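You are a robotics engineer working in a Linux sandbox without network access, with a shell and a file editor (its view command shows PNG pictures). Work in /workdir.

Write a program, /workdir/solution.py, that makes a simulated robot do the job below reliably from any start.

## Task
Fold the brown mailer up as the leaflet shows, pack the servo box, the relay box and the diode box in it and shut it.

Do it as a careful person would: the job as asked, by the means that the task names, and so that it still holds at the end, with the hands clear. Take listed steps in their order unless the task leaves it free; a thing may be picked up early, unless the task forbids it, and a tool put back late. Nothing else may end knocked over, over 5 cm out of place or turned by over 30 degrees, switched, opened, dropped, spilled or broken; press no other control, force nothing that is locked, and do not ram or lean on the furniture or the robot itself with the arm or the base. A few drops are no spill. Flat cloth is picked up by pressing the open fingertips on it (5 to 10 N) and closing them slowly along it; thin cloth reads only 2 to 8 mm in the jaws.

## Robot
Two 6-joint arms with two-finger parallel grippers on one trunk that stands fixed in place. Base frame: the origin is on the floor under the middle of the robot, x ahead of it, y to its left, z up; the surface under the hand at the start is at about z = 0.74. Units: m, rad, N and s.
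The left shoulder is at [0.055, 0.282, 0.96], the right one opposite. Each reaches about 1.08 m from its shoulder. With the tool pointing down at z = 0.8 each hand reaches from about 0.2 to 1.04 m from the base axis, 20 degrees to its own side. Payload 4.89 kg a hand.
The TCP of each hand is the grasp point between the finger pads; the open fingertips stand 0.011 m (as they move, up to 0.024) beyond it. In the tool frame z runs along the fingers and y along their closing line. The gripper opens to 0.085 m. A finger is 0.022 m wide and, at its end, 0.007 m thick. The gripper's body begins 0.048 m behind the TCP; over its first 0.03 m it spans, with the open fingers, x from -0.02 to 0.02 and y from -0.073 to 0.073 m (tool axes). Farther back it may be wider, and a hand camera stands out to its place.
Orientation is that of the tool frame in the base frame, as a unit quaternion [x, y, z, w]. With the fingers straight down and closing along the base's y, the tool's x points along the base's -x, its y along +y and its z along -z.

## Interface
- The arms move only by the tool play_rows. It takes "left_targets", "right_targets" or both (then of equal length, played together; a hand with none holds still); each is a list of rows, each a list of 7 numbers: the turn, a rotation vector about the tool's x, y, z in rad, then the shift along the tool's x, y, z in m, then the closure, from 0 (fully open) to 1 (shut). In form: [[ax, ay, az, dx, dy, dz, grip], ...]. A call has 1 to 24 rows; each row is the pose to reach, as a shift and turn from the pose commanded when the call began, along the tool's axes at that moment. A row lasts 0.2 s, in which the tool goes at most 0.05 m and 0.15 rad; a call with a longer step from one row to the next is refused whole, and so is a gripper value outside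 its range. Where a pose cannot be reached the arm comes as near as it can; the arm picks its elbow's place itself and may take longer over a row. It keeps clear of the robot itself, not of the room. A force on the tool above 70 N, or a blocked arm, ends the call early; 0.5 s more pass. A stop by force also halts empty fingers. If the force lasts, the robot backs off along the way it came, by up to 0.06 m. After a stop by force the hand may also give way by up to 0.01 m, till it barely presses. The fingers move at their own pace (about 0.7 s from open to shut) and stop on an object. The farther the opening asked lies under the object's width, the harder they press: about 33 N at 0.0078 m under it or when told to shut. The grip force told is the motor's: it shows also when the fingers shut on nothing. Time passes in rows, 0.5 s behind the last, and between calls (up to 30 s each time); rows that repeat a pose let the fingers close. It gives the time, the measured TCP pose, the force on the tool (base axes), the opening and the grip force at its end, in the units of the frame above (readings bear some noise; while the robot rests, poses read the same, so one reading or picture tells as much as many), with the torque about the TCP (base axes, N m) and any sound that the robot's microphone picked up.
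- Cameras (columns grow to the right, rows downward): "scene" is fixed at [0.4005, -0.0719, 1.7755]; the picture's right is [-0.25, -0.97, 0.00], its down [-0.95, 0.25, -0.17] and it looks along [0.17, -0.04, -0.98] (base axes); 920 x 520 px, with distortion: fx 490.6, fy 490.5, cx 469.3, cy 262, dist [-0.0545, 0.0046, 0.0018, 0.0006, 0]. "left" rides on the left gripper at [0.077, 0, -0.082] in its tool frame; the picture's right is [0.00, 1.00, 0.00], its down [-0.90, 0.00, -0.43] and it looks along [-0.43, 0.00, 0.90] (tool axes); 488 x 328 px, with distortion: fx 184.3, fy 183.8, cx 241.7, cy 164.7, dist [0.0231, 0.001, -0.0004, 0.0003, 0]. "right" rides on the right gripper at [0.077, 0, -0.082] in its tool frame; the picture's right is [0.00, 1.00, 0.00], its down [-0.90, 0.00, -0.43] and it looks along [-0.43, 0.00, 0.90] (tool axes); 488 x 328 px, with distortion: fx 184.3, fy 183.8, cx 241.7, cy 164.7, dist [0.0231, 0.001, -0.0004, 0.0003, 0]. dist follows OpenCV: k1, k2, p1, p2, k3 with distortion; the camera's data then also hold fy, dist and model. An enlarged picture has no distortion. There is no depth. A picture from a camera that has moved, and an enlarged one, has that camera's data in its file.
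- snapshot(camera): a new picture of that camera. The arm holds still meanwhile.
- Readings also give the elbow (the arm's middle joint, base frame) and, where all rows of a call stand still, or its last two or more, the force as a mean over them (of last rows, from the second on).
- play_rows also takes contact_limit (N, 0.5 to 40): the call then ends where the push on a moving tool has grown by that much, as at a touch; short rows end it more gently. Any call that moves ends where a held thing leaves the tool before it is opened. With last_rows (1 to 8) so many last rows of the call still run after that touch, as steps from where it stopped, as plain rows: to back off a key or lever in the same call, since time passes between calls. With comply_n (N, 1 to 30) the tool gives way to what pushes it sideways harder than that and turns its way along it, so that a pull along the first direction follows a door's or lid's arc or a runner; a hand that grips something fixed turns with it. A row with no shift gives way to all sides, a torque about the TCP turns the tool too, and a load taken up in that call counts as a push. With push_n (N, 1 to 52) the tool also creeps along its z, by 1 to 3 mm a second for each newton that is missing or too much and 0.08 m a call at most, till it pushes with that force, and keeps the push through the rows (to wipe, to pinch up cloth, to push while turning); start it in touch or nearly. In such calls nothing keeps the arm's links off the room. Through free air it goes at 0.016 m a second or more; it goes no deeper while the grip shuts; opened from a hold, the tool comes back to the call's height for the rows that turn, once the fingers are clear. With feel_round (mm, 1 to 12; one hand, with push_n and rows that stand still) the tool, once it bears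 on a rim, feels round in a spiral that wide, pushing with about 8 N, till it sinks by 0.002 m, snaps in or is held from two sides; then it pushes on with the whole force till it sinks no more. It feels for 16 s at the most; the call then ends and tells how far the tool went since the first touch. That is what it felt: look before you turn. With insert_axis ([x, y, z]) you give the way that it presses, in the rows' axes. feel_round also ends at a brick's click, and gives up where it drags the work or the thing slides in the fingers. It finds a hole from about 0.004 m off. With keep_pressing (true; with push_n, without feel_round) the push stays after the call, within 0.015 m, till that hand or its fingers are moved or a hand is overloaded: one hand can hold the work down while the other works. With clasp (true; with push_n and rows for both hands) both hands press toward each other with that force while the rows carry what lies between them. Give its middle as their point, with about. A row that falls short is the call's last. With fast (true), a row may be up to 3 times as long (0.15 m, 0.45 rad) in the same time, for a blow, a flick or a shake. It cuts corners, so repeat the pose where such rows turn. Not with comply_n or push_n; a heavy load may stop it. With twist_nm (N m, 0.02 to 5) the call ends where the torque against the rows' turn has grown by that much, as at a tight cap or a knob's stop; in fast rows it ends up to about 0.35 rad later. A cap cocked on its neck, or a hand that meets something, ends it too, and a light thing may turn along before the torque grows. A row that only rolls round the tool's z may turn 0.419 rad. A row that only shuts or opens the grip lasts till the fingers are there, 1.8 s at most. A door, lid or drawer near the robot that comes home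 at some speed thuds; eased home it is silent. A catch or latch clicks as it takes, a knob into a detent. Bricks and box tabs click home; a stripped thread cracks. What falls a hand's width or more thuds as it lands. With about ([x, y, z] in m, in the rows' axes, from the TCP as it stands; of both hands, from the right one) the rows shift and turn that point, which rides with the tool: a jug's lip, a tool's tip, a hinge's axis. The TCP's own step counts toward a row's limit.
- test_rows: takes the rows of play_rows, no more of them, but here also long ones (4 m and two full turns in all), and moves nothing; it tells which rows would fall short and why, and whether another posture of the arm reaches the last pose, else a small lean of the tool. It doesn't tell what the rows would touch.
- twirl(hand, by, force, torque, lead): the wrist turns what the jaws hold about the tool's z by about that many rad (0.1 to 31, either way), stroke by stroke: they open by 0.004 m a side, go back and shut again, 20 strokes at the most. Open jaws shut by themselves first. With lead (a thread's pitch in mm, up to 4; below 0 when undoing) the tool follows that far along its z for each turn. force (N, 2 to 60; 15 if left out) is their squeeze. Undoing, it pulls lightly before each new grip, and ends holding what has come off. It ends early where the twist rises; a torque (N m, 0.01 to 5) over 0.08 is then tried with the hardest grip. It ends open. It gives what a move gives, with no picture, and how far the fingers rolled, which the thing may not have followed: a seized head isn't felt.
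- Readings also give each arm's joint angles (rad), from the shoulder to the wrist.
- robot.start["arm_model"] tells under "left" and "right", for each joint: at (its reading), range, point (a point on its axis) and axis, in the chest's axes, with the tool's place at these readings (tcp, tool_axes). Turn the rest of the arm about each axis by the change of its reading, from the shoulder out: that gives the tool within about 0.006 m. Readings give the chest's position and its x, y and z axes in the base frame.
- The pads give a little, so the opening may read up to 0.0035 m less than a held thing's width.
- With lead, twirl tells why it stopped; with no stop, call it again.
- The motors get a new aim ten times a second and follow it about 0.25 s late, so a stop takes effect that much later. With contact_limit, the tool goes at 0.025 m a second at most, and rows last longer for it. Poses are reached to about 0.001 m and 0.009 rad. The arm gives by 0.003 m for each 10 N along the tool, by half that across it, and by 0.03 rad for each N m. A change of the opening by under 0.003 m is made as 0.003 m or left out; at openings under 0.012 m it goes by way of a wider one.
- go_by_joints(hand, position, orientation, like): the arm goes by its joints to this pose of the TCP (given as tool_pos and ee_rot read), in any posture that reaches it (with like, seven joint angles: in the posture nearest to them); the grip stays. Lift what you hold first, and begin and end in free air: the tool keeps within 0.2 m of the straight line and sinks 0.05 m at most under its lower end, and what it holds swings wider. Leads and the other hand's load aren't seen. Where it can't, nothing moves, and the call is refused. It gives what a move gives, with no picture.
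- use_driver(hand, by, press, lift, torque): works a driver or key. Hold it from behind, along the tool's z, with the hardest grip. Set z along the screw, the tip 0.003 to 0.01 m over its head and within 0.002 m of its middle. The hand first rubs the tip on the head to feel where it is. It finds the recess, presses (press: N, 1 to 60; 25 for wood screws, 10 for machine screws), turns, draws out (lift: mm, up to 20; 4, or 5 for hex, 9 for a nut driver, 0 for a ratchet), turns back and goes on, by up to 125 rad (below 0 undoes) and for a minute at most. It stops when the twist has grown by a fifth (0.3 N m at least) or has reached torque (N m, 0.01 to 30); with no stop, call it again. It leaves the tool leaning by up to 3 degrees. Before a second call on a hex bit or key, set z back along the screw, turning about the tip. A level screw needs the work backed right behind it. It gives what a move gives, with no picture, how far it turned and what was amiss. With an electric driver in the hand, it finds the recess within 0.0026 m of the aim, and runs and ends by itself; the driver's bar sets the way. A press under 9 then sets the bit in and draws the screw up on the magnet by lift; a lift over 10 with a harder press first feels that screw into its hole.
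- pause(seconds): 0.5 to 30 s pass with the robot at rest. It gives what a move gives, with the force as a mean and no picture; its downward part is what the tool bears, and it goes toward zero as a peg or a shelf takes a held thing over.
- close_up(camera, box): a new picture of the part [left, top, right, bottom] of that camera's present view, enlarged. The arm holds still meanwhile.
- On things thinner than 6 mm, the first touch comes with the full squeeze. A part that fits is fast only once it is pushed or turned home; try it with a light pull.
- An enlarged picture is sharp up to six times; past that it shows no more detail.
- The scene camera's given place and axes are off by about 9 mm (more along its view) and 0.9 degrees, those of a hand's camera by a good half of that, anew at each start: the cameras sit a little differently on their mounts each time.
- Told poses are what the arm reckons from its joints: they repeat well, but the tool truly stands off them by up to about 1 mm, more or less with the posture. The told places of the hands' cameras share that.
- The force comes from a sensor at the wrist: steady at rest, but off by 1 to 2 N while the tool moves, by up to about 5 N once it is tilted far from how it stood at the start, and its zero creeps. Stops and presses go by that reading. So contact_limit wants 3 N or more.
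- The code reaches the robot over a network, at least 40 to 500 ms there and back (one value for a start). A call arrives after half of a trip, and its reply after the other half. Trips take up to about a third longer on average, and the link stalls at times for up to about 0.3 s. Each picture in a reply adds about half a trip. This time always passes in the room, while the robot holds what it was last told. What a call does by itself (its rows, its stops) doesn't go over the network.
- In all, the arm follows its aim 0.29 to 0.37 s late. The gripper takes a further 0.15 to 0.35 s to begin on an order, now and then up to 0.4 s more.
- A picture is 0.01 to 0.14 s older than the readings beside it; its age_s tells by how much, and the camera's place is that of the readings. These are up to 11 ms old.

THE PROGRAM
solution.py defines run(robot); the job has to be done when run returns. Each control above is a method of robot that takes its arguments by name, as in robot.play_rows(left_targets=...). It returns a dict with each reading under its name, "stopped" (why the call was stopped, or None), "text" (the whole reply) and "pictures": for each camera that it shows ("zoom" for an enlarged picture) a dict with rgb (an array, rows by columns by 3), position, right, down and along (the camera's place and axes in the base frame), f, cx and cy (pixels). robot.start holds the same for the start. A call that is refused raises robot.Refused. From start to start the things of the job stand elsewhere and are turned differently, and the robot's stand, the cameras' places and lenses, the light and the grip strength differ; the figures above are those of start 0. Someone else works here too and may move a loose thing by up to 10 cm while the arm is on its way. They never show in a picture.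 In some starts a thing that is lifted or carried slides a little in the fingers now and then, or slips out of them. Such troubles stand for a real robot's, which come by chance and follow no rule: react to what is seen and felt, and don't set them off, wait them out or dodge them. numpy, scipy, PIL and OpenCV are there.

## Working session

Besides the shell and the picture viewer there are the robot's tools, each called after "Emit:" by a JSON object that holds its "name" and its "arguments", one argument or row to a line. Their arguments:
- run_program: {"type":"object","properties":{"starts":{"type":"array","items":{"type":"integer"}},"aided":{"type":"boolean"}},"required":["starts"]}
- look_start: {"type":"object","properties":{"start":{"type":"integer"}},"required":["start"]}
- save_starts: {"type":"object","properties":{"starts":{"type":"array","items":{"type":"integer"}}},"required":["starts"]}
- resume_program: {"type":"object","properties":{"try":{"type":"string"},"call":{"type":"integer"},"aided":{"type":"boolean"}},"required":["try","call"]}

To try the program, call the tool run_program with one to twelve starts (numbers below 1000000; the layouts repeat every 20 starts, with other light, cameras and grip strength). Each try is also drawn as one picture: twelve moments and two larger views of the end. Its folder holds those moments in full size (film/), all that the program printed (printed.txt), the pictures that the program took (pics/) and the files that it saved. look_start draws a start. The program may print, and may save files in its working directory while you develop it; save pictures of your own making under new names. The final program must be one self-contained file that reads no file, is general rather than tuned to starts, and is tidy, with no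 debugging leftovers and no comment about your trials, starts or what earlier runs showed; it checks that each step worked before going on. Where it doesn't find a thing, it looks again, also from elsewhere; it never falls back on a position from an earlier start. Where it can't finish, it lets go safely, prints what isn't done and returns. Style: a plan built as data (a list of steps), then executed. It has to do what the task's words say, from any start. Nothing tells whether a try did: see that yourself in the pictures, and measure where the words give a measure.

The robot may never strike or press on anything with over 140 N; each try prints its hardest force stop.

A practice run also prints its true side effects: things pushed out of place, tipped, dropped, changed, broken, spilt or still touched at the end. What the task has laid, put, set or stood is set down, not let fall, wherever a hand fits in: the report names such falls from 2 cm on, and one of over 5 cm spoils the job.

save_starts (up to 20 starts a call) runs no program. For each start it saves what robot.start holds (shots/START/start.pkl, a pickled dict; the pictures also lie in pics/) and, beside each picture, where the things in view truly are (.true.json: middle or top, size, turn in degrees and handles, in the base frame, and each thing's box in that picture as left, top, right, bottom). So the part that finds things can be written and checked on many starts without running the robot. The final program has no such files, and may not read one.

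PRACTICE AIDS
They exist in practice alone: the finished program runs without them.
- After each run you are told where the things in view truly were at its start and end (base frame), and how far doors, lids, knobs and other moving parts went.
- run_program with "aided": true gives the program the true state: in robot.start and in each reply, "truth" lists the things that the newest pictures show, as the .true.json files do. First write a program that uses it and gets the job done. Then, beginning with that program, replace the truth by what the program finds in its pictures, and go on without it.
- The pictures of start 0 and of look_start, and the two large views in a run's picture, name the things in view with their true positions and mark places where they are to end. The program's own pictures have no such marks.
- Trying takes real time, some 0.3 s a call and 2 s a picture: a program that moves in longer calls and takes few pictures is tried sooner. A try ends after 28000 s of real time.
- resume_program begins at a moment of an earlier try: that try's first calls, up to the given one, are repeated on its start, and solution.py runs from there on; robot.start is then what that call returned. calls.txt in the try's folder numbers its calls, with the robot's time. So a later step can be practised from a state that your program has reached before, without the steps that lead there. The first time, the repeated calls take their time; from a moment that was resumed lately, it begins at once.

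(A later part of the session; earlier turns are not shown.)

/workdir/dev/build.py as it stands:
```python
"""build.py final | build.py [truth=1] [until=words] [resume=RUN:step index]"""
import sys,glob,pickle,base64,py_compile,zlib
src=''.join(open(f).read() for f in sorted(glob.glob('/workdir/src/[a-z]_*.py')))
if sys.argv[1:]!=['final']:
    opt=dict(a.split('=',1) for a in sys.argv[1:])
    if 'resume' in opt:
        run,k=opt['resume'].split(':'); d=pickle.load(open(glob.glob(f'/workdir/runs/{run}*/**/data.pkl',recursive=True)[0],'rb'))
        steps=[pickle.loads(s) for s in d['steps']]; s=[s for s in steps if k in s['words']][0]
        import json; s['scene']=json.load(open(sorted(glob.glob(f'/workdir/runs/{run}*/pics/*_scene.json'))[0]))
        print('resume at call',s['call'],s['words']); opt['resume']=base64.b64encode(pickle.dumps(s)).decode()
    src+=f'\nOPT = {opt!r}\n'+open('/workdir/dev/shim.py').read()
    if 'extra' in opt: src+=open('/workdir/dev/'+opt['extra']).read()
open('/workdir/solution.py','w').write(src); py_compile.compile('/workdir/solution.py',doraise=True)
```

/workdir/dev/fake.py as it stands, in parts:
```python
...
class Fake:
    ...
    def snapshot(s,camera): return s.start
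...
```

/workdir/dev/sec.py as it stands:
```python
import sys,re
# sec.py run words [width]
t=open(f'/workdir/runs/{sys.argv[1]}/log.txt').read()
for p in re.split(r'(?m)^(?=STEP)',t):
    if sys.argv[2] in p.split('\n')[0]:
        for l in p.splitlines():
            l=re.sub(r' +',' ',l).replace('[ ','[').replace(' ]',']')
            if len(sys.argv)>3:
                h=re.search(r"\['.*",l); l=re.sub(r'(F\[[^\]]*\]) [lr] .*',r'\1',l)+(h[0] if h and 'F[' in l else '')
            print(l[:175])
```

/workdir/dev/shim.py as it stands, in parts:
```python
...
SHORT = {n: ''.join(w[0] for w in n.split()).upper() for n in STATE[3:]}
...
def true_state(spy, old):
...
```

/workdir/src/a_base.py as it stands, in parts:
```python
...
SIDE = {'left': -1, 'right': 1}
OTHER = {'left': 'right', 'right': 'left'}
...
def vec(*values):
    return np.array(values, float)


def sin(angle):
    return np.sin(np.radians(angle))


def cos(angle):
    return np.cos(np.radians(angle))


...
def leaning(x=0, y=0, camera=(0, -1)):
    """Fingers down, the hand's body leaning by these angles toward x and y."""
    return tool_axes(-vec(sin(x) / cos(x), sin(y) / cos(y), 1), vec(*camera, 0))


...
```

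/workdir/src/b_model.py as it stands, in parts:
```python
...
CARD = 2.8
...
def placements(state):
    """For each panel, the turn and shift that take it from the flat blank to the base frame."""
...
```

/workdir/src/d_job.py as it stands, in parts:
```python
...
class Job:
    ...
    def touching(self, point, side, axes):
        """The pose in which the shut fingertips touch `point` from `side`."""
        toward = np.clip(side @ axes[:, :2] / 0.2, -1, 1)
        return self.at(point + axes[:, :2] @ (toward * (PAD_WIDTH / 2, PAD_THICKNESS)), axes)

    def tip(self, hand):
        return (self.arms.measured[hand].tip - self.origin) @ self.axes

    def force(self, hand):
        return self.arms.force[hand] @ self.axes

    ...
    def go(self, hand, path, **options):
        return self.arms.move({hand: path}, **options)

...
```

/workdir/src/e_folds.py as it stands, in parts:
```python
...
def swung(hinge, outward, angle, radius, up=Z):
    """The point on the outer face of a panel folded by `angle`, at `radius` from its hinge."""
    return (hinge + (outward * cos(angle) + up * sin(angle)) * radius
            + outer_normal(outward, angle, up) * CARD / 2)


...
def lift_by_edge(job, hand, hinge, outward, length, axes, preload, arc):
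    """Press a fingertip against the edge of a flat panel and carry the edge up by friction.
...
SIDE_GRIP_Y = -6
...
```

Emit:
{"name": "run_program", "arguments": {
  "starts": [21,22,23,26,27,30],
  "aided": true
}}

```text
start 21: the program ran to its end; ended at 908 s after 565 calls; force stops 0; side effects: none; picture: runs/047_start21/film.png
truly, at the start (base frame, m): brown mailer middle [0.609, -0.021, 0.741], turned -17.0 degrees; servo box middle [0.488, 0.227, 0.75], turned 148.0 degrees; brown mailer inside top [0.61, -0.017, 0.743], turned -17.0 degrees; relay box middle [0.565, -0.199, 0.75], turned -94.0 degrees; diode box middle [0.77, -0.225, 0.752], turned 162.0 degrees; brown mailer front wall middle [0.585, -0.1, 0.741], turned to 0.0 degrees (shut 90.0, open 0.0); brown mailer left front ear middle [0.482, -0.068, 0.741], turned to -0.0 degrees (shut 90.0, open 0.0); brown mailer tuck flap middle [0.679, 0.211, 0.741], turned to -0.0 degrees (shut 90.0, open 0.0); brown mailer right front ear middle [0.69, -0.131, 0.741], turned to -0.0 degrees (shut 90.0, open 0.0); brown mailer lid middle [0.656, 0.136, 0.741], turned to -0.0 degrees (shut 90.0, open 0.0); brown mailer left lid wing middle [0.563, 0.165, 0.741], turned to 0.0 degrees (shut 90.0, open 0.0); brown mailer left outer wall middle [0.497, 0.013, 0.741], turned to -0.0 degrees (shut 90.0, open 0.0); brown mailer right lid wing middle [0.751, 0.109, 0.741], turned to 0.0 degrees (shut 90.0, open 0.0); brown mailer left wall top middle [0.466, 0.022, 0.741], turned to 0.0 degrees (shut 90.0, open 0.0); brown mailer back wall middle [0.633, 0.059, 0.741], turned to -0.0 degrees (shut 90.0, open 0.0); brown mailer left inner wall middle [0.435, 0.031, 0.741], turned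 to 0.0 degrees (shut 90.0, open 0.0)
truly, at the end (base frame, m): brown mailer left wall top middle [0.469, 0.081, 0.8], turned to 83.8 degrees (shut 90.0, open 0.0); brown mailer right wall top middle [0.467, -0.09, 0.8], turned to 80.3 degrees (shut 90.0, open 0.0); brown mailer left outer wall middle [0.469, 0.084, 0.771], turned to 89.5 degrees (shut 90.0, open 0.0); brown mailer right outer wall middle [0.467, -0.093, 0.771], turned to 89.6 degrees (shut 90.0, open 0.0); brown mailer left lid wing middle [0.47, 0.071, 0.776], turned to 93.4 degrees (shut 90.0, open 0.0); brown mailer left inner wall middle [0.469, 0.077, 0.772], turned to 95.4 degrees (shut 90.0, open 0.0); brown mailer right lid wing middle [0.468, -0.081, 0.776], turned to 91.7 degrees (shut 90.0, open 0.0); brown mailer right inner wall middle [0.467, -0.086, 0.772], turned to 98.9 degrees (shut 90.0, open 0.0); brown mailer lid middle [0.469, -0.004, 0.798], turned to 91.4 degrees (shut 90.0, open 0.0); brown mailer tuck flap middle [0.417, -0.004, 0.77], turned to 88.1 degrees (shut 90.0, open 0.0); brown mailer front wall middle [0.414, -0.004, 0.77], turned to 89.7 degrees (shut 90.0, open 0.0); brown mailer back wall middle [0.522, -0.005, 0.771], turned to 90.7 degrees (shut 90.0, open 0.0)
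truly, parts that move: brown mailer front wall turns from 90 (shut) to 0 (open) degrees: 0 at the start, 0 to 162.2 on the way, 89.7 at the end; brown mailer left front ear turns from 90 (shut) to 0 (open) degrees: -0 at the start, -73.1 to 164.7 on the way, 89.5 at the end; brown mailer tuck flap turns from 90 (shut) to 0 (open) degrees: -0 at the start, -0 to 110.5 on the way, 88.1 at the end; brown mailer right front ear turns from 90 (shut) to 0 (open) degrees: -0 at the start, -73.1 to 165.2 on the way, 89.5 at the end; brown mailer lid turns from 90 (shut) to 0 (open) degrees: -0 at the start, -23.7 to 91.4 on the way, 91.4 at the end; brown mailer left lid wing turns from 90 (shut) to 0 (open) degrees: 0 at the start, -0.9 to 172 on the way, 93.4 at the end; brown mailer left outer wall turns from 90 (shut) to 0 (open) degrees: -0 at the start, -1.3 to 90.4 on the way, 89.5 at the end; brown mailer right lid wing turns from 90 (shut) to 0 (open) degrees: 0 at the start, -0.2 to 172 on the way, 91.7 at the end
Trouble in "set the relay box aside": the relay box keeps moving
Trouble in "set the relay box aside": the relay box keeps moving
Trouble in "set the relay box aside": the relay box keeps moving
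ALL DONE
set the relay box aside x4; roll the right side wall in x2 t 908
(468.0,-4.8,-90.5) FW=90 BW=91 LID=91 TF=88 LFE=90 LBE=90 LOW=90 LWT=84 LIW=96 LLW=93 RFE=90 RBE=86 ROW=90 RWT=80 RIW=99 RLW=92

start 22: the program ran to its end; ended at 980 s after 474 calls; force stops 0; side effects: none; picture: runs/047_start22/film.png
truly, at the start (base frame, m): brown mailer middle [0.519, -0.056, 0.741], turned -68.0 degrees; servo box middle [0.644, 0.207, 0.75], turned 37.0 degrees; brown mailer inside top [0.523, -0.054, 0.743], turned -68.0 degrees; relay box middle [0.381, -0.24, 0.75], turned -66.0 degrees; diode box middle [0.72, -0.198, 0.75], turned 166.0 degrees; brown mailer right inner wall middle [0.587, -0.224, 0.741], turned to 0.0 degrees (shut 90.0, open 0.0); brown mailer right wall top middle [0.575, -0.195, 0.741], turned to 0.0 degrees (shut 90.0, open 0.0); brown mailer right outer wall middle [0.563, -0.165, 0.741], turned to -0.0 degrees (shut 90.0, open 0.0); brown mailer left back ear middle [0.554, 0.075, 0.741], turned to 0.0 degrees (shut 90.0, open 0.0); brown mailer left inner wall middle [0.451, 0.113, 0.741], turned to 0.0 degrees (shut 90.0, open 0.0); brown mailer left wall top middle [0.463, 0.083, 0.741], turned to 0.0 degrees (shut 90.0, open 0.0); brown mailer right back ear middle [0.635, -0.126, 0.741], turned to 0.0 degrees (shut 90.0, open 0.0); brown mailer left lid wing middle [0.635, 0.097, 0.741], turned to 0.0 degrees (shut 90.0, open 0.0); brown mailer left outer wall middle [0.475, 0.053, 0.741], turned to -0.0 degrees (shut 90.0, open 0.0); brown mailer right front ear middle [0.484, -0.187, 0.741], turned to -0.0 degrees (shut 90.0, open 0.0); brown mailer right lid wing middle [0.709, -0.085, 0.741], turned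 to 0.0 degrees (shut 90.0, open 0.0)
truly, at the end (base frame, m): brown mailer middle [0.467, 0.0, 0.741], turned -88.0 degrees; brown mailer left wall top middle [0.465, 0.085, 0.8], turned to 81.6 degrees (shut 90.0, open 0.0); brown mailer right wall top middle [0.47, -0.085, 0.8], turned to 80.0 degrees (shut 90.0, open 0.0); brown mailer left front ear middle [0.434, 0.084, 0.769], turned to 89.5 degrees (shut 90.0, open 0.0); brown mailer right front ear middle [0.439, -0.086, 0.769], turned to 89.5 degrees (shut 90.0, open 0.0); brown mailer left outer wall middle [0.465, 0.088, 0.771], turned to 89.6 degrees (shut 90.0, open 0.0); brown mailer left lid wing middle [0.466, 0.075, 0.778], turned to 94.2 degrees (shut 90.0, open 0.0); brown mailer right outer wall middle [0.47, -0.089, 0.771], turned to 89.6 degrees (shut 90.0, open 0.0); brown mailer right lid wing middle [0.47, -0.076, 0.778], turned to 94.6 degrees (shut 90.0, open 0.0); brown mailer left inner wall middle [0.465, 0.081, 0.772], turned to 97.6 degrees (shut 90.0, open 0.0); brown mailer right inner wall middle [0.47, -0.082, 0.772], turned to 99.2 degrees (shut 90.0, open 0.0); brown mailer lid middle [0.468, 0.0, 0.799], turned to 90.0 degrees (shut 90.0, open 0.0); brown mailer tuck flap middle [0.416, -0.002, 0.773], turned to 89.6 degrees (shut 90.0, open 0.0); brown mailer front wall middle [0.413, -0.002, 0.77], turned to 89.8 degrees (shut 90.0, open 0.0); brown mailer back wall middle [0.521, 0.001, 0.771], turned to 90.6 degrees (shut 90.0, open 0.0)
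truly, parts that move: brown mailer right inner wall turns from 90 (shut) to 0 (open) degrees: 0 at the start, -1.5 to 109 on the way, 99.2 at the end; brown mailer right wall top turns from 90 (shut) to 0 (open) degrees: 0 at the start, -1.1 to 98.1 on the way, 80 at the end; brown mailer right outer wall turns from 90 (shut) to 0 (open) degrees: -0 at the start, -1.1 to 90.5 on the way, 89.6 at the end; brown mailer left back ear turns from 90 (shut) to 0 (open) degrees: 0 at the start, -48.8 to 159.8 on the way, 89.6 at the end; brown mailer left inner wall turns from 90 (shut) to 0 (open) degrees: 0 at the start, -1.3 to 107.5 on the way, 97.6 at the end; brown mailer left wall top turns from 90 (shut) to 0 (open) degrees: 0 at the start, -1.1 to 98.2 on the way, 81.6 at the end; brown mailer right back ear turns from 90 (shut) to 0 (open) degrees: 0 at the start, -48.8 to 162.7 on the way, 89.5 at the end; brown mailer left lid wing turns from 90 (shut) to 0 (open) degrees: 0 at the start, 0 to 172 on the way, 94.2 at the end
ALL DONE
roll the left side wall in x2; roll the right side wall in x2 t 980
(467.0,-1.0,-88.0) FW=90 BW=91 LID=90 TF=90 LFE=90 LBE=90 LOW=89 LWT=82 LIW=98 LLW=94 RFE=91 RBE=88 ROW=90 RWT=80 RIW=99 RLW=95

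start 23: the program ran to its end; ended at 666 s after 404 calls; force stops 0; side effects: none; picture: runs/047_start23/film.png
truly, at the start (base frame, m): brown mailer middle [0.519, -0.023, 0.741], turned -105.0 degrees; servo box middle [0.54, 0.261, 0.75], turned 112.0 degrees; brown mailer inside top [0.523, -0.024, 0.743], turned -105.0 degrees; relay box middle [0.566, -0.235, 0.75], turned -51.0 degrees; diode box middle [0.762, -0.288, 0.752], turned -53.0 degrees; brown mailer left inner wall middle [0.566, 0.152, 0.741], turned to 0.0 degrees (shut 90.0, open 0.0); brown mailer right lid wing middle [0.653, -0.161, 0.741], turned to 0.0 degrees (shut 90.0, open 0.0); brown mailer left wall top middle [0.558, 0.122, 0.741], turned to 0.0 degrees (shut 90.0, open 0.0); brown mailer right back ear middle [0.569, -0.149, 0.741], turned to 0.0 degrees (shut 90.0, open 0.0); brown mailer left outer wall middle [0.55, 0.09, 0.741], turned to -0.0 degrees (shut 90.0, open 0.0); brown mailer left back ear middle [0.626, 0.061, 0.741], turned to 0.0 degrees (shut 90.0, open 0.0); brown mailer right inner wall middle [0.472, -0.198, 0.741], turned to 0.0 degrees (shut 90.0, open 0.0); brown mailer right wall top middle [0.48, -0.168, 0.741], turned to 0.0 degrees (shut 90.0, open 0.0); brown mailer left lid wing middle [0.704, 0.029, 0.741], turned to 0.0 degrees (shut 90.0, open 0.0); brown mailer tuck flap middle [0.753, -0.086, 0.741], turned to -0.0 degrees (shut 90.0, open 0.0); brown mailer left front ear middle [0.469, 0.103, 0.741], turned to -0.0 degrees (shut 90.0, open 0.0)
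truly, at the end (base frame, m): brown mailer middle [0.468, -0.002, 0.741], turned -89.0 degrees; brown mailer left wall top middle [0.466, 0.084, 0.8], turned to 81.9 degrees (shut 90.0, open 0.0); brown mailer right wall top middle [0.469, -0.087, 0.8], turned to 80.2 degrees (shut 90.0, open 0.0); brown mailer right front ear middle [0.439, -0.087, 0.769], turned to 89.5 degrees (shut 90.0, open 0.0); brown mailer left outer wall middle [0.466, 0.087, 0.771], turned to 89.6 degrees (shut 90.0, open 0.0); brown mailer left lid wing middle [0.468, 0.075, 0.777], turned to 91.5 degrees (shut 90.0, open 0.0); brown mailer right outer wall middle [0.469, -0.09, 0.771], turned to 89.6 degrees (shut 90.0, open 0.0); brown mailer left inner wall middle [0.467, 0.08, 0.772], turned to 97.3 degrees (shut 90.0, open 0.0); brown mailer right lid wing middle [0.47, -0.078, 0.777], turned to 91.2 degrees (shut 90.0, open 0.0); brown mailer right inner wall middle [0.469, -0.083, 0.772], turned to 99.0 degrees (shut 90.0, open 0.0); brown mailer lid middle [0.469, -0.002, 0.798], turned to 91.1 degrees (shut 90.0, open 0.0); brown mailer tuck flap middle [0.417, -0.002, 0.771], turned to 88.4 degrees (shut 90.0, open 0.0); brown mailer front wall middle [0.414, -0.003, 0.77], turned to 89.7 degrees (shut 90.0, open 0.0); brown mailer back wall middle [0.521, -0.001, 0.771], turned to 90.5 degrees (shut 90.0, open 0.0)
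truly, parts that move: brown mailer left inner wall turns from 90 (shut) to 0 (open) degrees: 0 at the start, 0 to 107.1 on the way, 97.3 at the end; brown mailer right lid wing turns from 90 (shut) to 0 (open) degrees: 0 at the start, 0 to 172 on the way, 91.2 at the end; brown mailer left wall top turns from 90 (shut) to 0 (open) degrees: 0 at the start, -1 to 98.1 on the way, 81.9 at the end; brown mailer right back ear turns from 90 (shut) to 0 (open) degrees: 0 at the start, -61.5 to 162 on the way, 89.5 at the end; brown mailer left outer wall turns from 90 (shut) to 0 (open) degrees: -0 at the start, -1.7 to 90.5 on the way, 89.6 at the end; brown mailer left back ear turns from 90 (shut) to 0 (open) degrees: 0 at the start, -61.5 to 160.7 on the way, 89.5 at the end; brown mailer right inner wall turns from 90 (shut) to 0 (open) degrees: 0 at the start, 0 to 107 on the way, 99 at the end; brown mailer right wall top turns from 90 (shut) to 0 (open) degrees: 0 at the start, -1.1 to 98.1 on the way, 80.2 at the end
ALL DONE
 t 666
(468.0,-2.5,-89.4) FW=90 BW=91 LID=91 TF=88 LFE=90 LBE=90 LOW=89 LWT=82 LIW=97 LLW=92 RFE=90 RBE=90 ROW=90 RWT=80 RIW=99 RLW=91

start 26: the program ran to its end; ended at 824 s after 499 calls; force stops 0; side effects: none; picture: runs/047_start26/film.png
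truly, at the start (base frame, m): brown mailer middle [0.598, 0.17, 0.741], turned -141.0 degrees; servo box middle [0.465, 0.38, 0.75], turned -50.0 degrees; brown mailer inside top [0.6, 0.167, 0.743], turned -141.0 degrees; relay box middle [0.44, -0.116, 0.75], turned 118.0 degrees; diode box middle [0.558, -0.081, 0.75], turned -3.0 degrees; brown mailer right lid wing middle [0.626, -0.02, 0.741], turned to 0.0 degrees (shut 90.0, open 0.0); brown mailer right back ear middle [0.565, 0.038, 0.741], turned to 0.0 degrees (shut 90.0, open 0.0); brown mailer tuck flap middle [0.751, -0.018, 0.741], turned to -0.0 degrees (shut 90.0, open 0.0); brown mailer lid middle [0.702, 0.043, 0.741], turned to -0.0 degrees (shut 90.0, open 0.0); brown mailer left front ear middle [0.63, 0.302, 0.741], turned to -0.0 degrees (shut 90.0, open 0.0); brown mailer back wall middle [0.65, 0.106, 0.741], turned to -0.0 degrees (shut 90.0, open 0.0); brown mailer right inner wall middle [0.457, 0.056, 0.741], turned to 0.0 degrees (shut 90.0, open 0.0); brown mailer right wall top middle [0.482, 0.076, 0.741], turned to 0.0 degrees (shut 90.0, open 0.0); brown mailer front wall middle [0.545, 0.234, 0.741], turned to 0.0 degrees (shut 90.0, open 0.0); brown mailer right outer wall middle [0.507, 0.096, 0.741], turned to -0.0 degrees (shut 90.0, open 0.0); brown mailer left outer wall middle [0.689, 0.244, 0.741], turned to -0.0 degrees (shut 90.0, open 0.0)
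truly, at the end (base frame, m): brown mailer left wall top middle [0.473, 0.139, 0.8], turned to 82.2 degrees (shut 90.0, open 0.0); brown mailer right wall top middle [0.472, -0.032, 0.8], turned to 80.6 degrees (shut 90.0, open 0.0); brown mailer right front ear middle [0.441, -0.031, 0.769], turned to 89.5 degrees (shut 90.0, open 0.0); brown mailer left outer wall middle [0.473, 0.142, 0.771], turned to 89.6 degrees (shut 90.0, open 0.0); brown mailer left lid wing middle [0.474, 0.13, 0.777], turned to 91.1 degrees (shut 90.0, open 0.0); brown mailer right outer wall middle [0.472, -0.035, 0.771], turned to 89.6 degrees (shut 90.0, open 0.0); brown mailer left inner wall middle [0.473, 0.135, 0.772], turned to 97.0 degrees (shut 90.0, open 0.0); brown mailer right lid wing middle [0.472, -0.023, 0.777], turned to 91.3 degrees (shut 90.0, open 0.0); brown mailer right inner wall middle [0.472, -0.028, 0.772], turned to 98.6 degrees (shut 90.0, open 0.0); brown mailer lid middle [0.473, 0.053, 0.798], turned to 90.9 degrees (shut 90.0, open 0.0); brown mailer tuck flap middle [0.421, 0.054, 0.771], turned to 88.7 degrees (shut 90.0, open 0.0); brown mailer front wall middle [0.418, 0.054, 0.77], turned to 89.5 degrees (shut 90.0, open 0.0); brown mailer back wall middle [0.526, 0.053, 0.771], turned to 90.8 degrees (shut 90.0, open 0.0)
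truly, parts that move: brown mailer right lid wing turns from 90 (shut) to 0 (open) degrees: 0 at the start, 0 to 172 on the way, 91.3 at the end; brown mailer right back ear turns from 90 (shut) to 0 (open) degrees: 0 at the start, -47.8 to 162.4 on the way, 89.5 at the end; brown mailer tuck flap turns from 90 (shut) to 0 (open) degrees: -0 at the start, -0 to 111.9 on the way, 88.7 at the end; brown mailer lid turns from 90 (shut) to 0 (open) degrees: -0 at the start, -23 to 90.9 on the way, 90.9 at the end; brown mailer left front ear turns from 90 (shut) to 0 (open) degrees: -0 at the start, -75.2 to 165.2 on the way, 89.5 at the end; brown mailer back wall turns from 90 (shut) to 0 (open) degrees: -0 at the start, -0 to 155.2 on the way, 90.8 at the end; brown mailer right inner wall turns from 90 (shut) to 0 (open) degrees: 0 at the start, -1.4 to 107.2 on the way, 98.6 at the end; brown mailer right wall top turns from 90 (shut) to 0 (open) degrees: 0 at the start, -1.2 to 98.1 on the way, 80.6 at the end
ALL DONE
set the servo box aside x2; roll the right side wall in x3 t 824
(472.2,52.8,-90.5) FW=90 BW=91 LID=91 TF=89 LFE=90 LBE=90 LOW=90 LWT=82 LIW=97 LLW=91 RFE=90 RBE=85 ROW=90 RWT=80 RIW=99 RLW=91

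start 27: the program ran to its end; ended at 826 s after 481 calls; force stops 0; side effects: none; picture: runs/047_start27/film.png
truly, at the start (base frame, m): brown mailer middle [0.487, 0.014, 0.741], turned -74.0 degrees; servo box middle [0.512, 0.26, 0.75], turned -31.0 degrees; brown mailer inside top [0.49, 0.015, 0.743], turned -74.0 degrees; relay box middle [0.389, -0.207, 0.75], turned 167.0 degrees; diode box middle [0.574, -0.245, 0.75], turned -132.0 degrees; brown mailer left back ear middle [0.535, 0.141, 0.741], turned to 0.0 degrees (shut 90.0, open 0.0); brown mailer left wall top middle [0.445, 0.158, 0.741], turned to 0.0 degrees (shut 90.0, open 0.0); brown mailer left inner wall middle [0.436, 0.188, 0.741], turned to 0.0 degrees (shut 90.0, open 0.0); brown mailer left outer wall middle [0.454, 0.127, 0.741], turned to -0.0 degrees (shut 90.0, open 0.0); brown mailer left lid wing middle [0.618, 0.154, 0.741], turned to 0.0 degrees (shut 90.0, open 0.0); resistor carton middle [0.977, -0.286, 0.8], turned -92.0 degrees; switch carton middle [0.975, -0.368, 0.8], turned -90.0 degrees; brown mailer right inner wall middle [0.537, -0.161, 0.741], turned to 0.0 degrees (shut 90.0, open 0.0); brown mailer back wall middle [0.566, 0.037, 0.741], turned to -0.0 degrees (shut 90.0, open 0.0); fuse carton middle [0.975, -0.283, 0.76], turned -92.0 degrees; brown mailer right wall top middle [0.528, -0.13, 0.741], turned to 0.0 degrees (shut 90.0, open 0.0)
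truly, at the end (base frame, m): brown mailer middle [0.471, -0.014, 0.741], turned -88.0 degrees; brown mailer left wall top middle [0.467, 0.071, 0.8], turned to 81.0 degrees (shut 90.0, open 0.0); brown mailer right wall top middle [0.474, -0.099, 0.8], turned to 81.0 degrees (shut 90.0, open 0.0); brown mailer left outer wall middle [0.467, 0.074, 0.771], turned to 89.6 degrees (shut 90.0, open 0.0); brown mailer left lid wing middle [0.469, 0.062, 0.777], turned to 92.3 degrees (shut 90.0, open 0.0); brown mailer right outer wall middle [0.474, -0.103, 0.771], turned to 89.6 degrees (shut 90.0, open 0.0); brown mailer left inner wall middle [0.467, 0.067, 0.772], turned to 98.2 degrees (shut 90.0, open 0.0); brown mailer right lid wing middle [0.475, -0.09, 0.777], turned to 94.0 degrees (shut 90.0, open 0.0); brown mailer right inner wall middle [0.474, -0.096, 0.772], turned to 98.2 degrees (shut 90.0, open 0.0); brown mailer lid middle [0.471, -0.014, 0.798], turned to 91.2 degrees (shut 90.0, open 0.0); brown mailer tuck flap middle [0.42, -0.016, 0.771], turned to 88.4 degrees (shut 90.0, open 0.0); brown mailer front wall middle [0.417, -0.016, 0.77], turned to 89.7 degrees (shut 90.0, open 0.0); brown mailer back wall middle [0.524, -0.012, 0.771], turned to 90.7 degrees (shut 90.0, open 0.0)
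truly, parts that move: brown mailer left back ear turns from 90 (shut) to 0 (open) degrees: 0 at the start, -54.5 to 162 on the way, 90 at the end; brown mailer left wall top turns from 90 (shut) to 0 (open) degrees: 0 at the start, -1.1 to 98.1 on the way, 81 at the end; brown mailer left inner wall turns from 90 (shut) to 0 (open) degrees: 0 at the start, -1 to 103.2 on the way, 98.2 at the end; brown mailer left outer wall turns from 90 (shut) to 0 (open) degrees: -0 at the start, -1.7 to 90.4 on the way, 89.6 at the end; brown mailer left lid wing turns from 90 (shut) to 0 (open) degrees: 0 at the start, -0.1 to 172 on the way, 92.3 at the end; brown mailer right inner wall turns from 90 (shut) to 0 (open) degrees: 0 at the start, -1.5 to 100.6 on the way, 98.2 at the end; brown mailer back wall turns from 90 (shut) to 0 (open) degrees: -0 at the start, -0 to 157.1 on the way, 90.7 at the end; brown mailer right wall top turns from 90 (shut) to 0 (open) degrees: 0 at the start, -1.1 to 98.1 on the way, 81 at the end
ALL DONE
roll the left side wall in x2; roll the right side wall in x2 t 826
(470.8,-15.0,-87.8) FW=90 BW=91 LID=91 TF=88 LFE=90 LBE=90 LOW=90 LWT=81 LIW=98 LLW=92 RFE=90 RBE=85 ROW=90 RWT=81 RIW=98 RLW=94

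start 30: the program ran to its end; ended at 848 s after 462 calls; force stops 0; side effects: none; picture: runs/047_start30/film.png
truly, at the start (base frame, m): brown mailer middle [0.644, 0.045, 0.741], turned -81.0 degrees; servo box middle [0.437, 0.158, 0.75], turned 95.0 degrees; brown mailer inside top [0.648, 0.045, 0.743], turned -81.0 degrees; relay box middle [0.591, -0.189, 0.75], turned -97.0 degrees; diode box middle [0.858, -0.139, 0.75], turned -143.0 degrees; brown mailer left inner wall middle [0.617, 0.224, 0.741], turned to 0.0 degrees (shut 90.0, open 0.0); brown mailer left wall top middle [0.622, 0.193, 0.741], turned to 0.0 degrees (shut 90.0, open 0.0); brown mailer left back ear middle [0.709, 0.164, 0.741], turned to 0.0 degrees (shut 90.0, open 0.0); brown mailer left outer wall middle [0.627, 0.161, 0.741], turned to -0.0 degrees (shut 90.0, open 0.0); brown mailer left lid wing middle [0.793, 0.166, 0.741], turned to 0.0 degrees (shut 90.0, open 0.0); brown mailer right inner wall middle [0.671, -0.135, 0.741], turned to 0.0 degrees (shut 90.0, open 0.0); brown mailer left front ear middle [0.547, 0.14, 0.741], turned to -0.0 degrees (shut 90.0, open 0.0); brown mailer right front ear middle [0.579, -0.075, 0.741], turned to -0.0 degrees (shut 90.0, open 0.0); brown mailer right wall top middle [0.666, -0.104, 0.741], turned to 0.0 degrees (shut 90.0, open 0.0); brown mailer right outer wall middle [0.662, -0.072, 0.741], turned to -0.0 degrees (shut 90.0, open 0.0); brown mailer back wall middle [0.726, 0.057, 0.741], turned to -0.0 degrees (shut 90.0, open 0.0)
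truly, at the end (base frame, m): brown mailer left wall top middle [0.465, 0.082, 0.8], turned to 80.8 degrees (shut 90.0, open 0.0); brown mailer right wall top middle [0.472, -0.088, 0.8], turned to 80.4 degrees (shut 90.0, open 0.0); brown mailer left front ear middle [0.434, 0.08, 0.769], turned to 89.5 degrees (shut 90.0, open 0.0); brown mailer right front ear middle [0.442, -0.09, 0.769], turned to 89.5 degrees (shut 90.0, open 0.0); brown mailer left outer wall middle [0.465, 0.085, 0.771], turned to 89.6 degrees (shut 90.0, open 0.0); brown mailer left lid wing middle [0.465, 0.073, 0.778], turned to 91.6 degrees (shut 90.0, open 0.0); brown mailer right outer wall middle [0.472, -0.092, 0.771], turned to 89.6 degrees (shut 90.0, open 0.0); brown mailer right lid wing middle [0.472, -0.079, 0.778], turned to 93.7 degrees (shut 90.0, open 0.0); brown mailer left inner wall middle [0.465, 0.078, 0.772], turned to 98.4 degrees (shut 90.0, open 0.0); brown mailer right inner wall middle [0.472, -0.085, 0.772], turned to 98.8 degrees (shut 90.0, open 0.0); brown mailer lid middle [0.469, -0.003, 0.799], turned to 89.6 degrees (shut 90.0, open 0.0); brown mailer tuck flap middle [0.417, -0.006, 0.773], turned to 90.0 degrees (shut 90.0, open 0.0); brown mailer front wall middle [0.414, -0.006, 0.77], turned to 89.2 degrees (shut 90.0, open 0.0); brown mailer back wall middle [0.522, -0.001, 0.771], turned to 91.1 degrees (shut 90.0, open 0.0)
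truly, parts that move: brown mailer left inner wall turns from 90 (shut) to 0 (open) degrees: 0 at the start, -1.5 to 101.8 on the way, 98.4 at the end; brown mailer left wall top turns from 90 (shut) to 0 (open) degrees: 0 at the start, -0.8 to 98.2 on the way, 80.8 at the end; brown mailer left back ear turns from 90 (shut) to 0 (open) degrees: 0 at the start, -60.9 to 159.3 on the way, 89.5 at the end; brown mailer left outer wall turns from 90 (shut) to 0 (open) degrees: -0 at the start, -0.8 to 90.4 on the way, 89.6 at the end; brown mailer left lid wing turns from 90 (shut) to 0 (open) degrees: 0 at the start, 0 to 172 on the way, 91.6 at the end; brown mailer right inner wall turns from 90 (shut) to 0 (open) degrees: 0 at the start, -1.5 to 104.9 on the way, 98.8 at the end; brown mailer left front ear turns from 90 (shut) to 0 (open) degrees: -0 at the start, -61.8 to 167.6 on the way, 89.5 at the end; brown mailer right front ear turns from 90 (shut) to 0 (open) degrees: -0 at the start, -61.8 to 164.8 on the way, 89.5 at the end
ALL DONE
roll the left side wall in x2; roll the right side wall in x2 t 848
(468.0,-3.8,-87.4) FW=89 BW=91 LID=90 TF=90 LFE=90 LBE=90 LOW=89 LWT=81 LIW=99 LLW=92 RFE=90 RBE=90 ROW=90 RWT=80 RIW=99 RLW=94
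```

```bash
cd /workdir; python3 dev/sec.py 047_start22 "roll the left side wall" s | cut -c1-200 | head -64
```

```text
STEP 19 call 202 t 399 roll the left side wall in
 TRY 1
 203 406 l* [-229.6 -7. 4.9] w0.0 F[-0.1 0.5 -0.1]
 204 408 l* [-228.7 -5.4 0.7] w0.0 F[0.6 -0.1 1.9]
 205 409 l* [-220.2 -5.9 0.8] w0.0 F[-5.7 0. 3.3]
 206 410 l* [-220.2 -5.9 0.8] w0.0 F[-8.9 0.2 3.4]
 207 414 l* [-211.2 -5.9 41.] w0.0 F[-4.2 0.4 0.2]
 208 417 l* [-229.4 -5.6 1.5] w0.0 F[0.5 0.6 0.]
 209 420 l* [-207.3 -5.4 46.] w0.0 F[-4.1 -0.5 1.3]
 210 424 l* [-149.9 -5.9 106.9] w0.0 F[0.6 -0.5 -0.8]
 211 430 l* [-49.1 -5.4 66.6] w0.0 F[1. 1. 0.]
 212 432 l* [-72.8 -5.7 67.1] w45.2 F[1.1 1.1 -0.3]
 213 436 l* [-77.1 -5.7 29.1] w38.3 F[1.2 1.2 0.]
 214 438 l* [-86. -5.5 27.2] w18.7 F[1. 1.1 0.1]
 215 439 l* [-87.2 -5.4 25.6] w14.8 F[0.6 1.8 0.4]
 216 441 l* [-85.1 -5.4 23.8] w9.5 F[0.6 1.1 -0.4]
 217 443 l* [-84.9 -5.4 14.8] w9.5 F[0.6 1.5 0.1]
 218 445 l* [-86.1 -5. 25.] w31.7 F[0.5 0.9 -0.2]
 219 447 l* [-86.3 -5. 27.3] w18.4 F[0.4 1.2 0.]
 220 449 l* [-88.4 -5.8 26.2] w14.4 F[0.7 1. 0.2]
 221 450 l* [-85.4 -5.1 23.7] w9.2 F[0.7 1.2 -0.1]
 222 452 l* [-85.6 -6. 14.1] w9.2 F[0.7 1.5 -0.5]
 223 454 l* [-86.1 -5.7 24.6] w31.1 F[0.6 1.1 -0.4]
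 224 456 l* [-86.4 -5.4 27.3] w19.3 F[0.8 0.7 -0.5]
 225 458 l* [-86.8 -5.2 25.9] w15.1 F[0.5 0.9 -0.3]
 226 460 l* [-83.8 -5.3 23.5] w10.4 F[0.1 0.9 0.]
 227 462 l* [-83.9 -6. 14.8] w10.4 F[0.6 1. 0.2]
 228 464 l* [-86.1 -5.6 25.] w31.1 F[1.3 1.4 -0.3]
 229 466 l* [-86.4 -5.7 27.6] w19.3 F[0.8 0.8 -0.7]
 230 468 l* [-88.9 -5.6 26.2] w15.1 F[0.9 1.3 -0.6]
 231 469 l* [-86.3 -5.8 23.7] w10.4 F[0.7 1.5 -0.1]
 232 471 l* [-86.4 -5.3 14.4] w10.4 F[0.7 0.8 0.4]
 233 473 l* [-85.8 -5.4 25.] w31.1 F[0. 1.3 -0.9]
 234 474 l* [-86.4 -6.1 100.9] w31.1 F[0.6 1.3 -0.5]
 235 477 l* [-164.9 -49.4 170.2] w85.1 F[2.5 0.9 0.1]
 LOOK 238 look (457.0,1.2,-89.6) FW=92 BW=90 LFE=88 LBE?=-28 RFE=90 RBE=88 | err -0.6,-0.2,0.2
 TRY 2
 239 486 l* [-230.8 -7. 6.2] w0.0 F[1.7 0.3 0.6]
 240 487 l* [-228.8 -6.3 0.6] w0.0 F[-0.2 -0.7 3.9]
 241 489 l* [-220.2 -6.5 0.8] w0.0 F[-7.9 -0.1 4.]
 242 493 l* [-211.1 -6.5 40.5] w0.0 F[-2.2 1.7 0.3]
 243 495 l* [-228.9 -6. 0.9] w0.0 F[1. 0.5 -0.3]
 244 499 l* [-206.6 -6.1 45.2] w0.0 F[-3.4 -0.1 0.2]
 245 503 l* [-149.5 -6.1 106.5] w0.0 F[-0.6 -0.2 -0.3]
 246 508 l* [-48.8 -6.3 67.4] w0.0 F[-0.6 -0.1 1.9]
 247 510 l* [-72.2 -5.8 66.8] w45.5 F[1.3 2.2 1.1]
 248 514 l* [-76.3 -5.9 28.8] w38.0 F[3.2 1. 0.1]
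 249 516 l* [-83.3 -6. 28.3] w22.9 F[7.6 -0.1 2.5]
 250 518 l* [-85.2 -6. 28.7] w18.0 F[7.2 1.8 5.4]
 251 520 l* [-85.9 -5.9 28.6] w14.8 F[-5.6 -0.1 15.7]
 252 522 l* [-86.8 -5.1 19.7] w14.4 F[-8.2 0.1 15.4]['heard: click, click']
 253 524 l* [-85.9 -5.8 24.5] w30.8 F[0.7 1.1 -0.4]
 254 525 l* [-86.1 -5.7 100.1] w30.8 F[0.9 1.2 -0.9]
 255 528 l* [-165.2 -49.9 170.4] w85.1 F[1.6 0.7 -0.3]
 LOOK 258 look (458.0,1.1,-90.0) FW=91 BW=89 LFE=90 LBE?=-28 LOW=89 LWT=81 RFE=90 RBE=88 | err -0.8,0.2,0.5 LWT+7
```

```bash
cd /workdir; grep -h "BOX" runs/047_start21/log.txt | head -14 | cut -c1-140; echo; python3 dev/sec.py 047_start26 "set the servo box aside" s | cut -c1-160 | grep -v '^     '; for r in 21 22 23 26 27 30; do echo $r $(grep -c "BOX.*False" runs/047_start$r/log.txt) of $(grep -c "BOX" runs/047_start$r/log.txt); done
```

```text
  BOX 21 relay box False [ 562.9 -199.8   86.5] (36, 62, 21) 0.93 err [-2.1 -0.8  0.5] tilt 0
  BOX 26 relay box True [ 562.9 -197.7   86.5] (36, 62, 21) 0.97 err [-2.1  1.3  0.5] tilt 0
  BOX 28 relay box False [ 562.9 -197.7   86.5] (36, 62, 21) 0.97 err [-2.1  1.3  0.5] tilt 0
  BOX 33 relay box True [ 562.6 -197.4   86.5] (36, 62, 21) 0.97 err [-2.4  1.6  0.5] tilt 0
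  BOX 35 relay box False [ 562.6 -197.4   86.5] (36, 62, 21) 0.97 err [-2.4  1.6  0.5] tilt 0
  BOX 40 relay box True [ 562.5 -198.1   86.5] (36, 62, 21) 0.97 err [-2.5  0.9  0.5] tilt 0
  BOX 42 relay box False [ 562.5 -198.1   86.5] (36, 62, 21) 0.97 err [-2.5  0.9  0.5] tilt 0
  BOX 47 relay box True [ 563.1 -197.6   86.5] (36, 62, 21) 0.98 err [-1.9  1.4  0.5] tilt 0
  BOX 54 relay box False [ 563.1 -197.6   86.5] (36, 62, 21) 0.98 err [-1.9  1.4  0.5] tilt 0
  BOX 59 relay box True [ 563.2 -197.1   87. ] (36, 62, 21) 0.96 err [-1.8  1.9  1. ] tilt 0
  BOX 61 relay box False [ 563.2 -197.1   87. ] (36, 62, 21) 0.96 err [-1.8  1.9  1. ] tilt 0
  BOX 66 relay box True [ 562.9 -197.4   86.5] (36, 62, 21) 0.96 err [-2.1  1.6  0.5] tilt 0
  BOX 68 relay box False [ 562.9 -197.4   86.5] (36, 62, 21) 0.96 err [-2.1  1.6  0.5] tilt 0
  BOX 73 relay box True [ 562.4 -197.2   86.5] (36, 62, 21) 0.96 err [-2.6  1.8  0.5] tilt 0

STEP 5 call 49 t 57 set the servo box aside
 TRY 1
 50 59 r* [604.9 396. 299.1] w85.3 F[0.4 -0.6 -0.2]
 51 61 l* [-24.6 -247.7 129.5] w85.3 F[-0.1 -0.4 0.3]
 BOX 52 servo box True [464.5 376.8 130.] (36, 62, 21) 0.96 err [-0.5 -3.2 0.] tilt 0
 53 62 l* [-26.9 -244.9 61.] w85.3 F[0.2 0.2 0.7]
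 BOX 54 servo box True [464. 377.2 129.] (36, 62, 21) 0.96 err [-1. -2.8 -1.] tilt 0
 55 64 l* [-27.7 -245.9 32.8] w60.3 F[-0.4 0.3 0.5]
 56 66 l* [-27.4 -245.8 11.7] w60.3 F[-0.2 0.4 1.1]
 57 68 l* [-27.5 -245.8 7.7] w35.1 F[-0.3 0.5 1.3]
 58 73 l* [401.5 153.2 38.3] w35.1 F[-0.4 -0.3 -0.2]
 59 74 l* [441.2 189.3 16.5] w35.1 F[-0.1 -0. 0.5]
 60 76 l* [441.1 188.9 7.9] w35.1 F[0. 0.2 1.5]
 STOP 60 stopped in row 1 (left hand): the force on the tool changed 
 61 78 l* [441.1 188.9 8.9] w43.3 F[0.1 0.1 0.9]
 62 79 l* [441. 190. 68.4] w43.3 F[-0.2 0. -0.5]
 63 83 l* [-51.1 -410.3 299.4] w85.3 F[0. 0.4 0.3]
 64 86 r* [441.5 187.7 130.5] w85.3 F[0.8 0.1 0.5]
 BOX 65 servo box True [375.8 -256.5 90.] (36, 62, 21) 0.95 err [-2.2 -1.5 0.] tilt 0
 TRY 2
 66 87 r* [441.6 190.4 131.] w85.3 F[0.1 -0.2 0.]
 BOX 67 servo box True [375. -256.9 90.5] (36, 62, 21) 0.96 err [-3. -1.9 0.5] tilt 0
 68 88 r* [443.4 189.3 61.4] w85.3 F[0.6 -0.1 0.3]
 BOX 69 servo box True [375.4 -256.2 90.] (36, 62, 21) 0.97 err [-2.6 -1.2 0.] tilt 0
 70 90 r* [441.3 189.4 32.5] w60.1 F[0.4 -0.1 0.4]
 71 91 r* [441.9 189.2 11.9] w60.1 F[0.4 -0.1 0.5]
 72 93 r* [441.8 189.2 8.] w35.1 F[0.6 -0.2 3.3]
 73 97 r* [616.5 418.5 19.3] w35.1 F[0.1 -0.2 0.1]
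 74 98 r* [616.1 418.4 8.2] w35.1 F[0.6 -0. -0.2]
 STOP 74 stopped in row 1 (right hand): the force on the tool changed
 75 100 r* [616.1 418.5 9.3] w43.3 F[0.5 -0. 0.]
 76 101 r* [616.2 418.9 69.] w43.3 F[0.5 -0.2 -0.2]
 77 103 r* [616.1 417.9 131.] w84.8 F[0.4 -0. -0.2]
 BOX 78 servo box True [385.5 -545.7 89.5] (36, 62, 21) 0.96 err [-2.5 -1.7 -0.5] tilt 0
21 18 of 46
22 2 of 15
23 0 of 17
26 2 of 20
27 2 of 15
30 2 of 15
```

```bash
cd /workdir; cat > dev/x1.py <<'EOF'

def peek(job, hand, tag):
    for c in (hand, 'scene', OTHER[hand]): job.robot.snapshot(camera=c)
    got = true_state(job.robot, job.state)
    if got:
        st, known, _ = got; axes, shift = placements(st)[hand + ' inner wall']; e = (axes @ vec(209.3 * SIDE[hand], 0, 1.4) + shift - job.origin) @ job.axes
        print(tag, *[f"{SHORT[n]}{'' if n in known else '?'}={st[n]:.0f}" for n in (hand + ' outer wall', hand + ' wall top', hand + ' inner wall')], 'edge', e[::2], 'tip', job.tip(hand)[::2], 'F', job.force(hand)[::2])

def raise_side_flap(job, hand):
    s = SIDE[hand]
    outward, hinge, upright = X * s, vec(88 * s, SIDE_GRIP_Y, CARD / 2), leaning(-4 * s, 0, (s, 0))
    def at(angle, radius, below=0):
        return job.touching(swung(hinge, outward, angle, radius) - Z * below, outward, upright)
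    def sweep(angles):
        return [at(angle, np.interp(angle, (5, 20, 65), (119, 117.5, 116)), np.interp(angle, (40, 65), (5, 0))) for angle in angles]
    def behind(x, z, roll=0):
        return job.at((s * x, SIDE_GRIP_Y, z), leaning(0, -8, (s * cos(roll), -sin(roll))))
    table = lift_by_edge(job, hand, hinge, outward, 122, upright, 5.5, ((0, 0), (8, 1), (20, 1)))
    job.go(hand, [at(14, 120), at(9, 123), at(7, 130), at(0, 130, -table - 0.5)], step=8)
    job.go(hand, [at(0, 119, -table - 0.5), *sweep(range(5, 26, 5))], step=6); peek(job, hand, 25)
    for a in (35, 45, 55, 65):
        job.go(hand, sweep((a - 5, a)), step=8); peek(job, hand, a)
    for p in [behind(125, 108), behind(105, 108), behind(85, 105), behind(68, 94, 30), behind(56, 78, 70), behind(49, 66, 90)]:
        job.go(hand, [p], step=8); peek(job, hand, 'b')
    1/0
EOF
python3 dev/build.py "resume=047_start22:roll the left" extra=x1.py
```

```text
resume at call 202 roll the left side wall in
```

Emit:
{"name": "resume_program", "arguments": {
  "try": "047_start22",
  "call": 202,
  "aided": true
}}

```text
start 22: the program ran to its end; ended at 456 s after 50 calls; force stops 0; side effects: mailer right roll is still touched; mailer right inner is still touched; picture: runs/048_start22/film.png
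truly, at the start (base frame, m): brown mailer middle [0.519, -0.056, 0.741], turned -68.0 degrees; servo box middle [0.644, 0.207, 0.75], turned 37.0 degrees; brown mailer inside top [0.523, -0.054, 0.743], turned -68.0 degrees; relay box middle [0.381, -0.24, 0.75], turned -66.0 degrees; diode box middle [0.72, -0.198, 0.75], turned 166.0 degrees; brown mailer right inner wall middle [0.587, -0.224, 0.741], turned to 0.0 degrees (shut 90.0, open 0.0); brown mailer right wall top middle [0.575, -0.195, 0.741], turned to 0.0 degrees (shut 90.0, open 0.0); brown mailer right outer wall middle [0.563, -0.165, 0.741], turned to -0.0 degrees (shut 90.0, open 0.0); brown mailer left back ear middle [0.554, 0.075, 0.741], turned to 0.0 degrees (shut 90.0, open 0.0); brown mailer left inner wall middle [0.451, 0.113, 0.741], turned to 0.0 degrees (shut 90.0, open 0.0); brown mailer left wall top middle [0.463, 0.083, 0.741], turned to 0.0 degrees (shut 90.0, open 0.0); brown mailer right back ear middle [0.635, -0.126, 0.741], turned to 0.0 degrees (shut 90.0, open 0.0); brown mailer left lid wing middle [0.635, 0.097, 0.741], turned to 0.0 degrees (shut 90.0, open 0.0); brown mailer left outer wall middle [0.475, 0.053, 0.741], turned to -0.0 degrees (shut 90.0, open 0.0); brown mailer right front ear middle [0.484, -0.187, 0.741], turned to -0.0 degrees (shut 90.0, open 0.0); brown mailer right lid wing middle [0.709, -0.085, 0.741], turned to 0.0 degrees (shut 90.0, open 0.0)
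truly, at the end (base frame, m): brown mailer middle [0.457, 0.001, 0.742], turned -90.0 degrees; servo box middle [0.385, -0.608, 0.75], turned 90.0 degrees; brown mailer inside top [0.461, 0.001, 0.743], turned -90.0 degrees; relay box middle [0.403, -0.384, 0.75], turned -90.0 degrees; brown mailer right wall top middle [0.458, -0.149, 0.741], turned to -0.9 degrees (shut 90.0, open 0.0); brown mailer right inner wall middle [0.458, -0.18, 0.741], turned to 1.0 degrees (shut 90.0, open 0.0); brown mailer right outer wall middle [0.458, -0.116, 0.742], turned to 0.0 degrees (shut 90.0, open 0.0); brown mailer right front ear middle [0.429, -0.084, 0.768], turned to 89.9 degrees (shut 90.0, open 0.0); brown mailer right back ear middle [0.488, -0.084, 0.769], turned to 87.9 degrees (shut 90.0, open 0.0); brown mailer left front ear middle [0.428, 0.087, 0.768], turned to 87.7 degrees (shut 90.0, open 0.0); brown mailer left back ear middle [0.487, 0.088, 0.769], turned to 86.2 degrees (shut 90.0, open 0.0); brown mailer left lid wing middle [0.51, 0.1, 0.853], turned to 0.5 degrees (shut 90.0, open 0.0); brown mailer lid middle [0.511, 0.002, 0.852], turned to 1.0 degrees (shut 90.0, open 0.0); brown mailer front wall middle [0.405, 0.001, 0.77], turned to 92.5 degrees (shut 90.0, open 0.0); brown mailer back wall middle [0.511, 0.002, 0.771], turned to 89.8 degrees (shut 90.0, open 0.0); brown mailer left outer wall middle [0.457, 0.119, 0.742], turned to -0.1 degrees (shut 90.0, open 0.0)
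truly, parts that move: brown mailer right inner wall turns from 90 (shut) to 0 (open) degrees: 0 at the start, 0 to 1.3 on the way, 1 at the end; brown mailer right wall top turns from 90 (shut) to 0 (open) degrees: 0 at the start, -1.1 to 0.1 on the way, -0.9 at the end; brown mailer right outer wall turns from 90 (shut) to 0 (open) degrees: -0 at the start, -0.1 to 0.3 on the way, 0 at the end; brown mailer left back ear turns from 90 (shut) to 0 (open) degrees: 0 at the start, -48.8 to 159.8 on the way, 86.2 at the end; brown mailer left inner wall turns from 90 (shut) to 0 (open) degrees: 0 at the start, -1.6 to 14.5 on the way, -1.6 at the end; brown mailer left wall top turns from 90 (shut) to 0 (open) degrees: 0 at the start, -1.1 to 15.1 on the way, 2.6 at the end; brown mailer right back ear turns from 90 (shut) to 0 (open) degrees: 0 at the start, -48.8 to 162.7 on the way, 87.9 at the end; brown mailer left lid wing turns from 90 (shut) to 0 (open) degrees: 0 at the start, 0 to 0.7 on the way, 0.5 at the end
25 LOW=8 LWT=15 LIW=14 edge [-196.4   46. ] tip [-207.6   45.8] F [-2.5  0.4]
35 LOW=-0 LWT=3 LIW=-2 edge [-209.     2.3] tip [-196.2   63.4] F [ 0.7 -1. ]
45 LOW=-0 LWT=3 LIW=-2 edge [-209.     2.3] tip [-182.8   79.9] F [ 0.8 -0.4]
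55 LOW=-0 LWT=3 LIW=-2 edge [-209.     2.3] tip [-167.3   95.2] F [ 0.6 -0.6]
65 LOW=-0 LWT=3 LIW=-2 edge [-209.     2.3] tip [-149.9  107.1] F [ 0.7 -0.3]
b LOW=-0 LWT=3 LIW=-2 edge [-209.     2.3] tip [-125.5  108.6] F [ 0.9 -0.3]
b LOW=-0 LWT?=-1 LIW?=-1 edge [-209.    -0.2] tip [-105.7  108.2] F [-0.3 -0.2]
b LOW=-0 LWT?=-1 LIW?=-1 edge [-209.   -0.] tip [-85.3 105.6] F [ 1.3 -0.4]
b LOW?=0 LWT?=-1 LIW?=-1 edge [-208.9    0.5] tip [-68.1  94.7] F [ 0.3 -0.9]
b LOW=-0 LWT?=-1 LIW?=-1 edge [-209.1   -0. ] tip [-56.4  78.8] F [1. 0.]
b LOW=-0 LWT?=-1 LIW?=-1 edge [-209.1   -0. ] tip [-49.1  67. ] F [ 0.5 -0.5]
e "solution.py", line 1360, in succeeds
    return part(job) is not False
           ~~~~^^^^^
  File "solution.py", line 1498, in action
    def action(job, step=step): count[0] += 1; log(' TRY', count[0]); step.action(job)
                                                                      ~~~~~~~~~~~^^^^^
  File "solution.py", line 1274, in held_action
    return action(job)
  File "solution.py", line 1160, in roll_side_wall
    raise_side_flap(job, hand)
    ~~~~~~~~~~~~~~~^^^^^^^^^^^
  File "solution.py", line 1534, in raise_side_flap
    1/0
    ~^~
ZeroDivisionError: division by zero

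 t 454
(458.0,1.8,-90.0) FW=92 BW=90 LFE=88 LBE=-28 RFE=90 RBE=88
```

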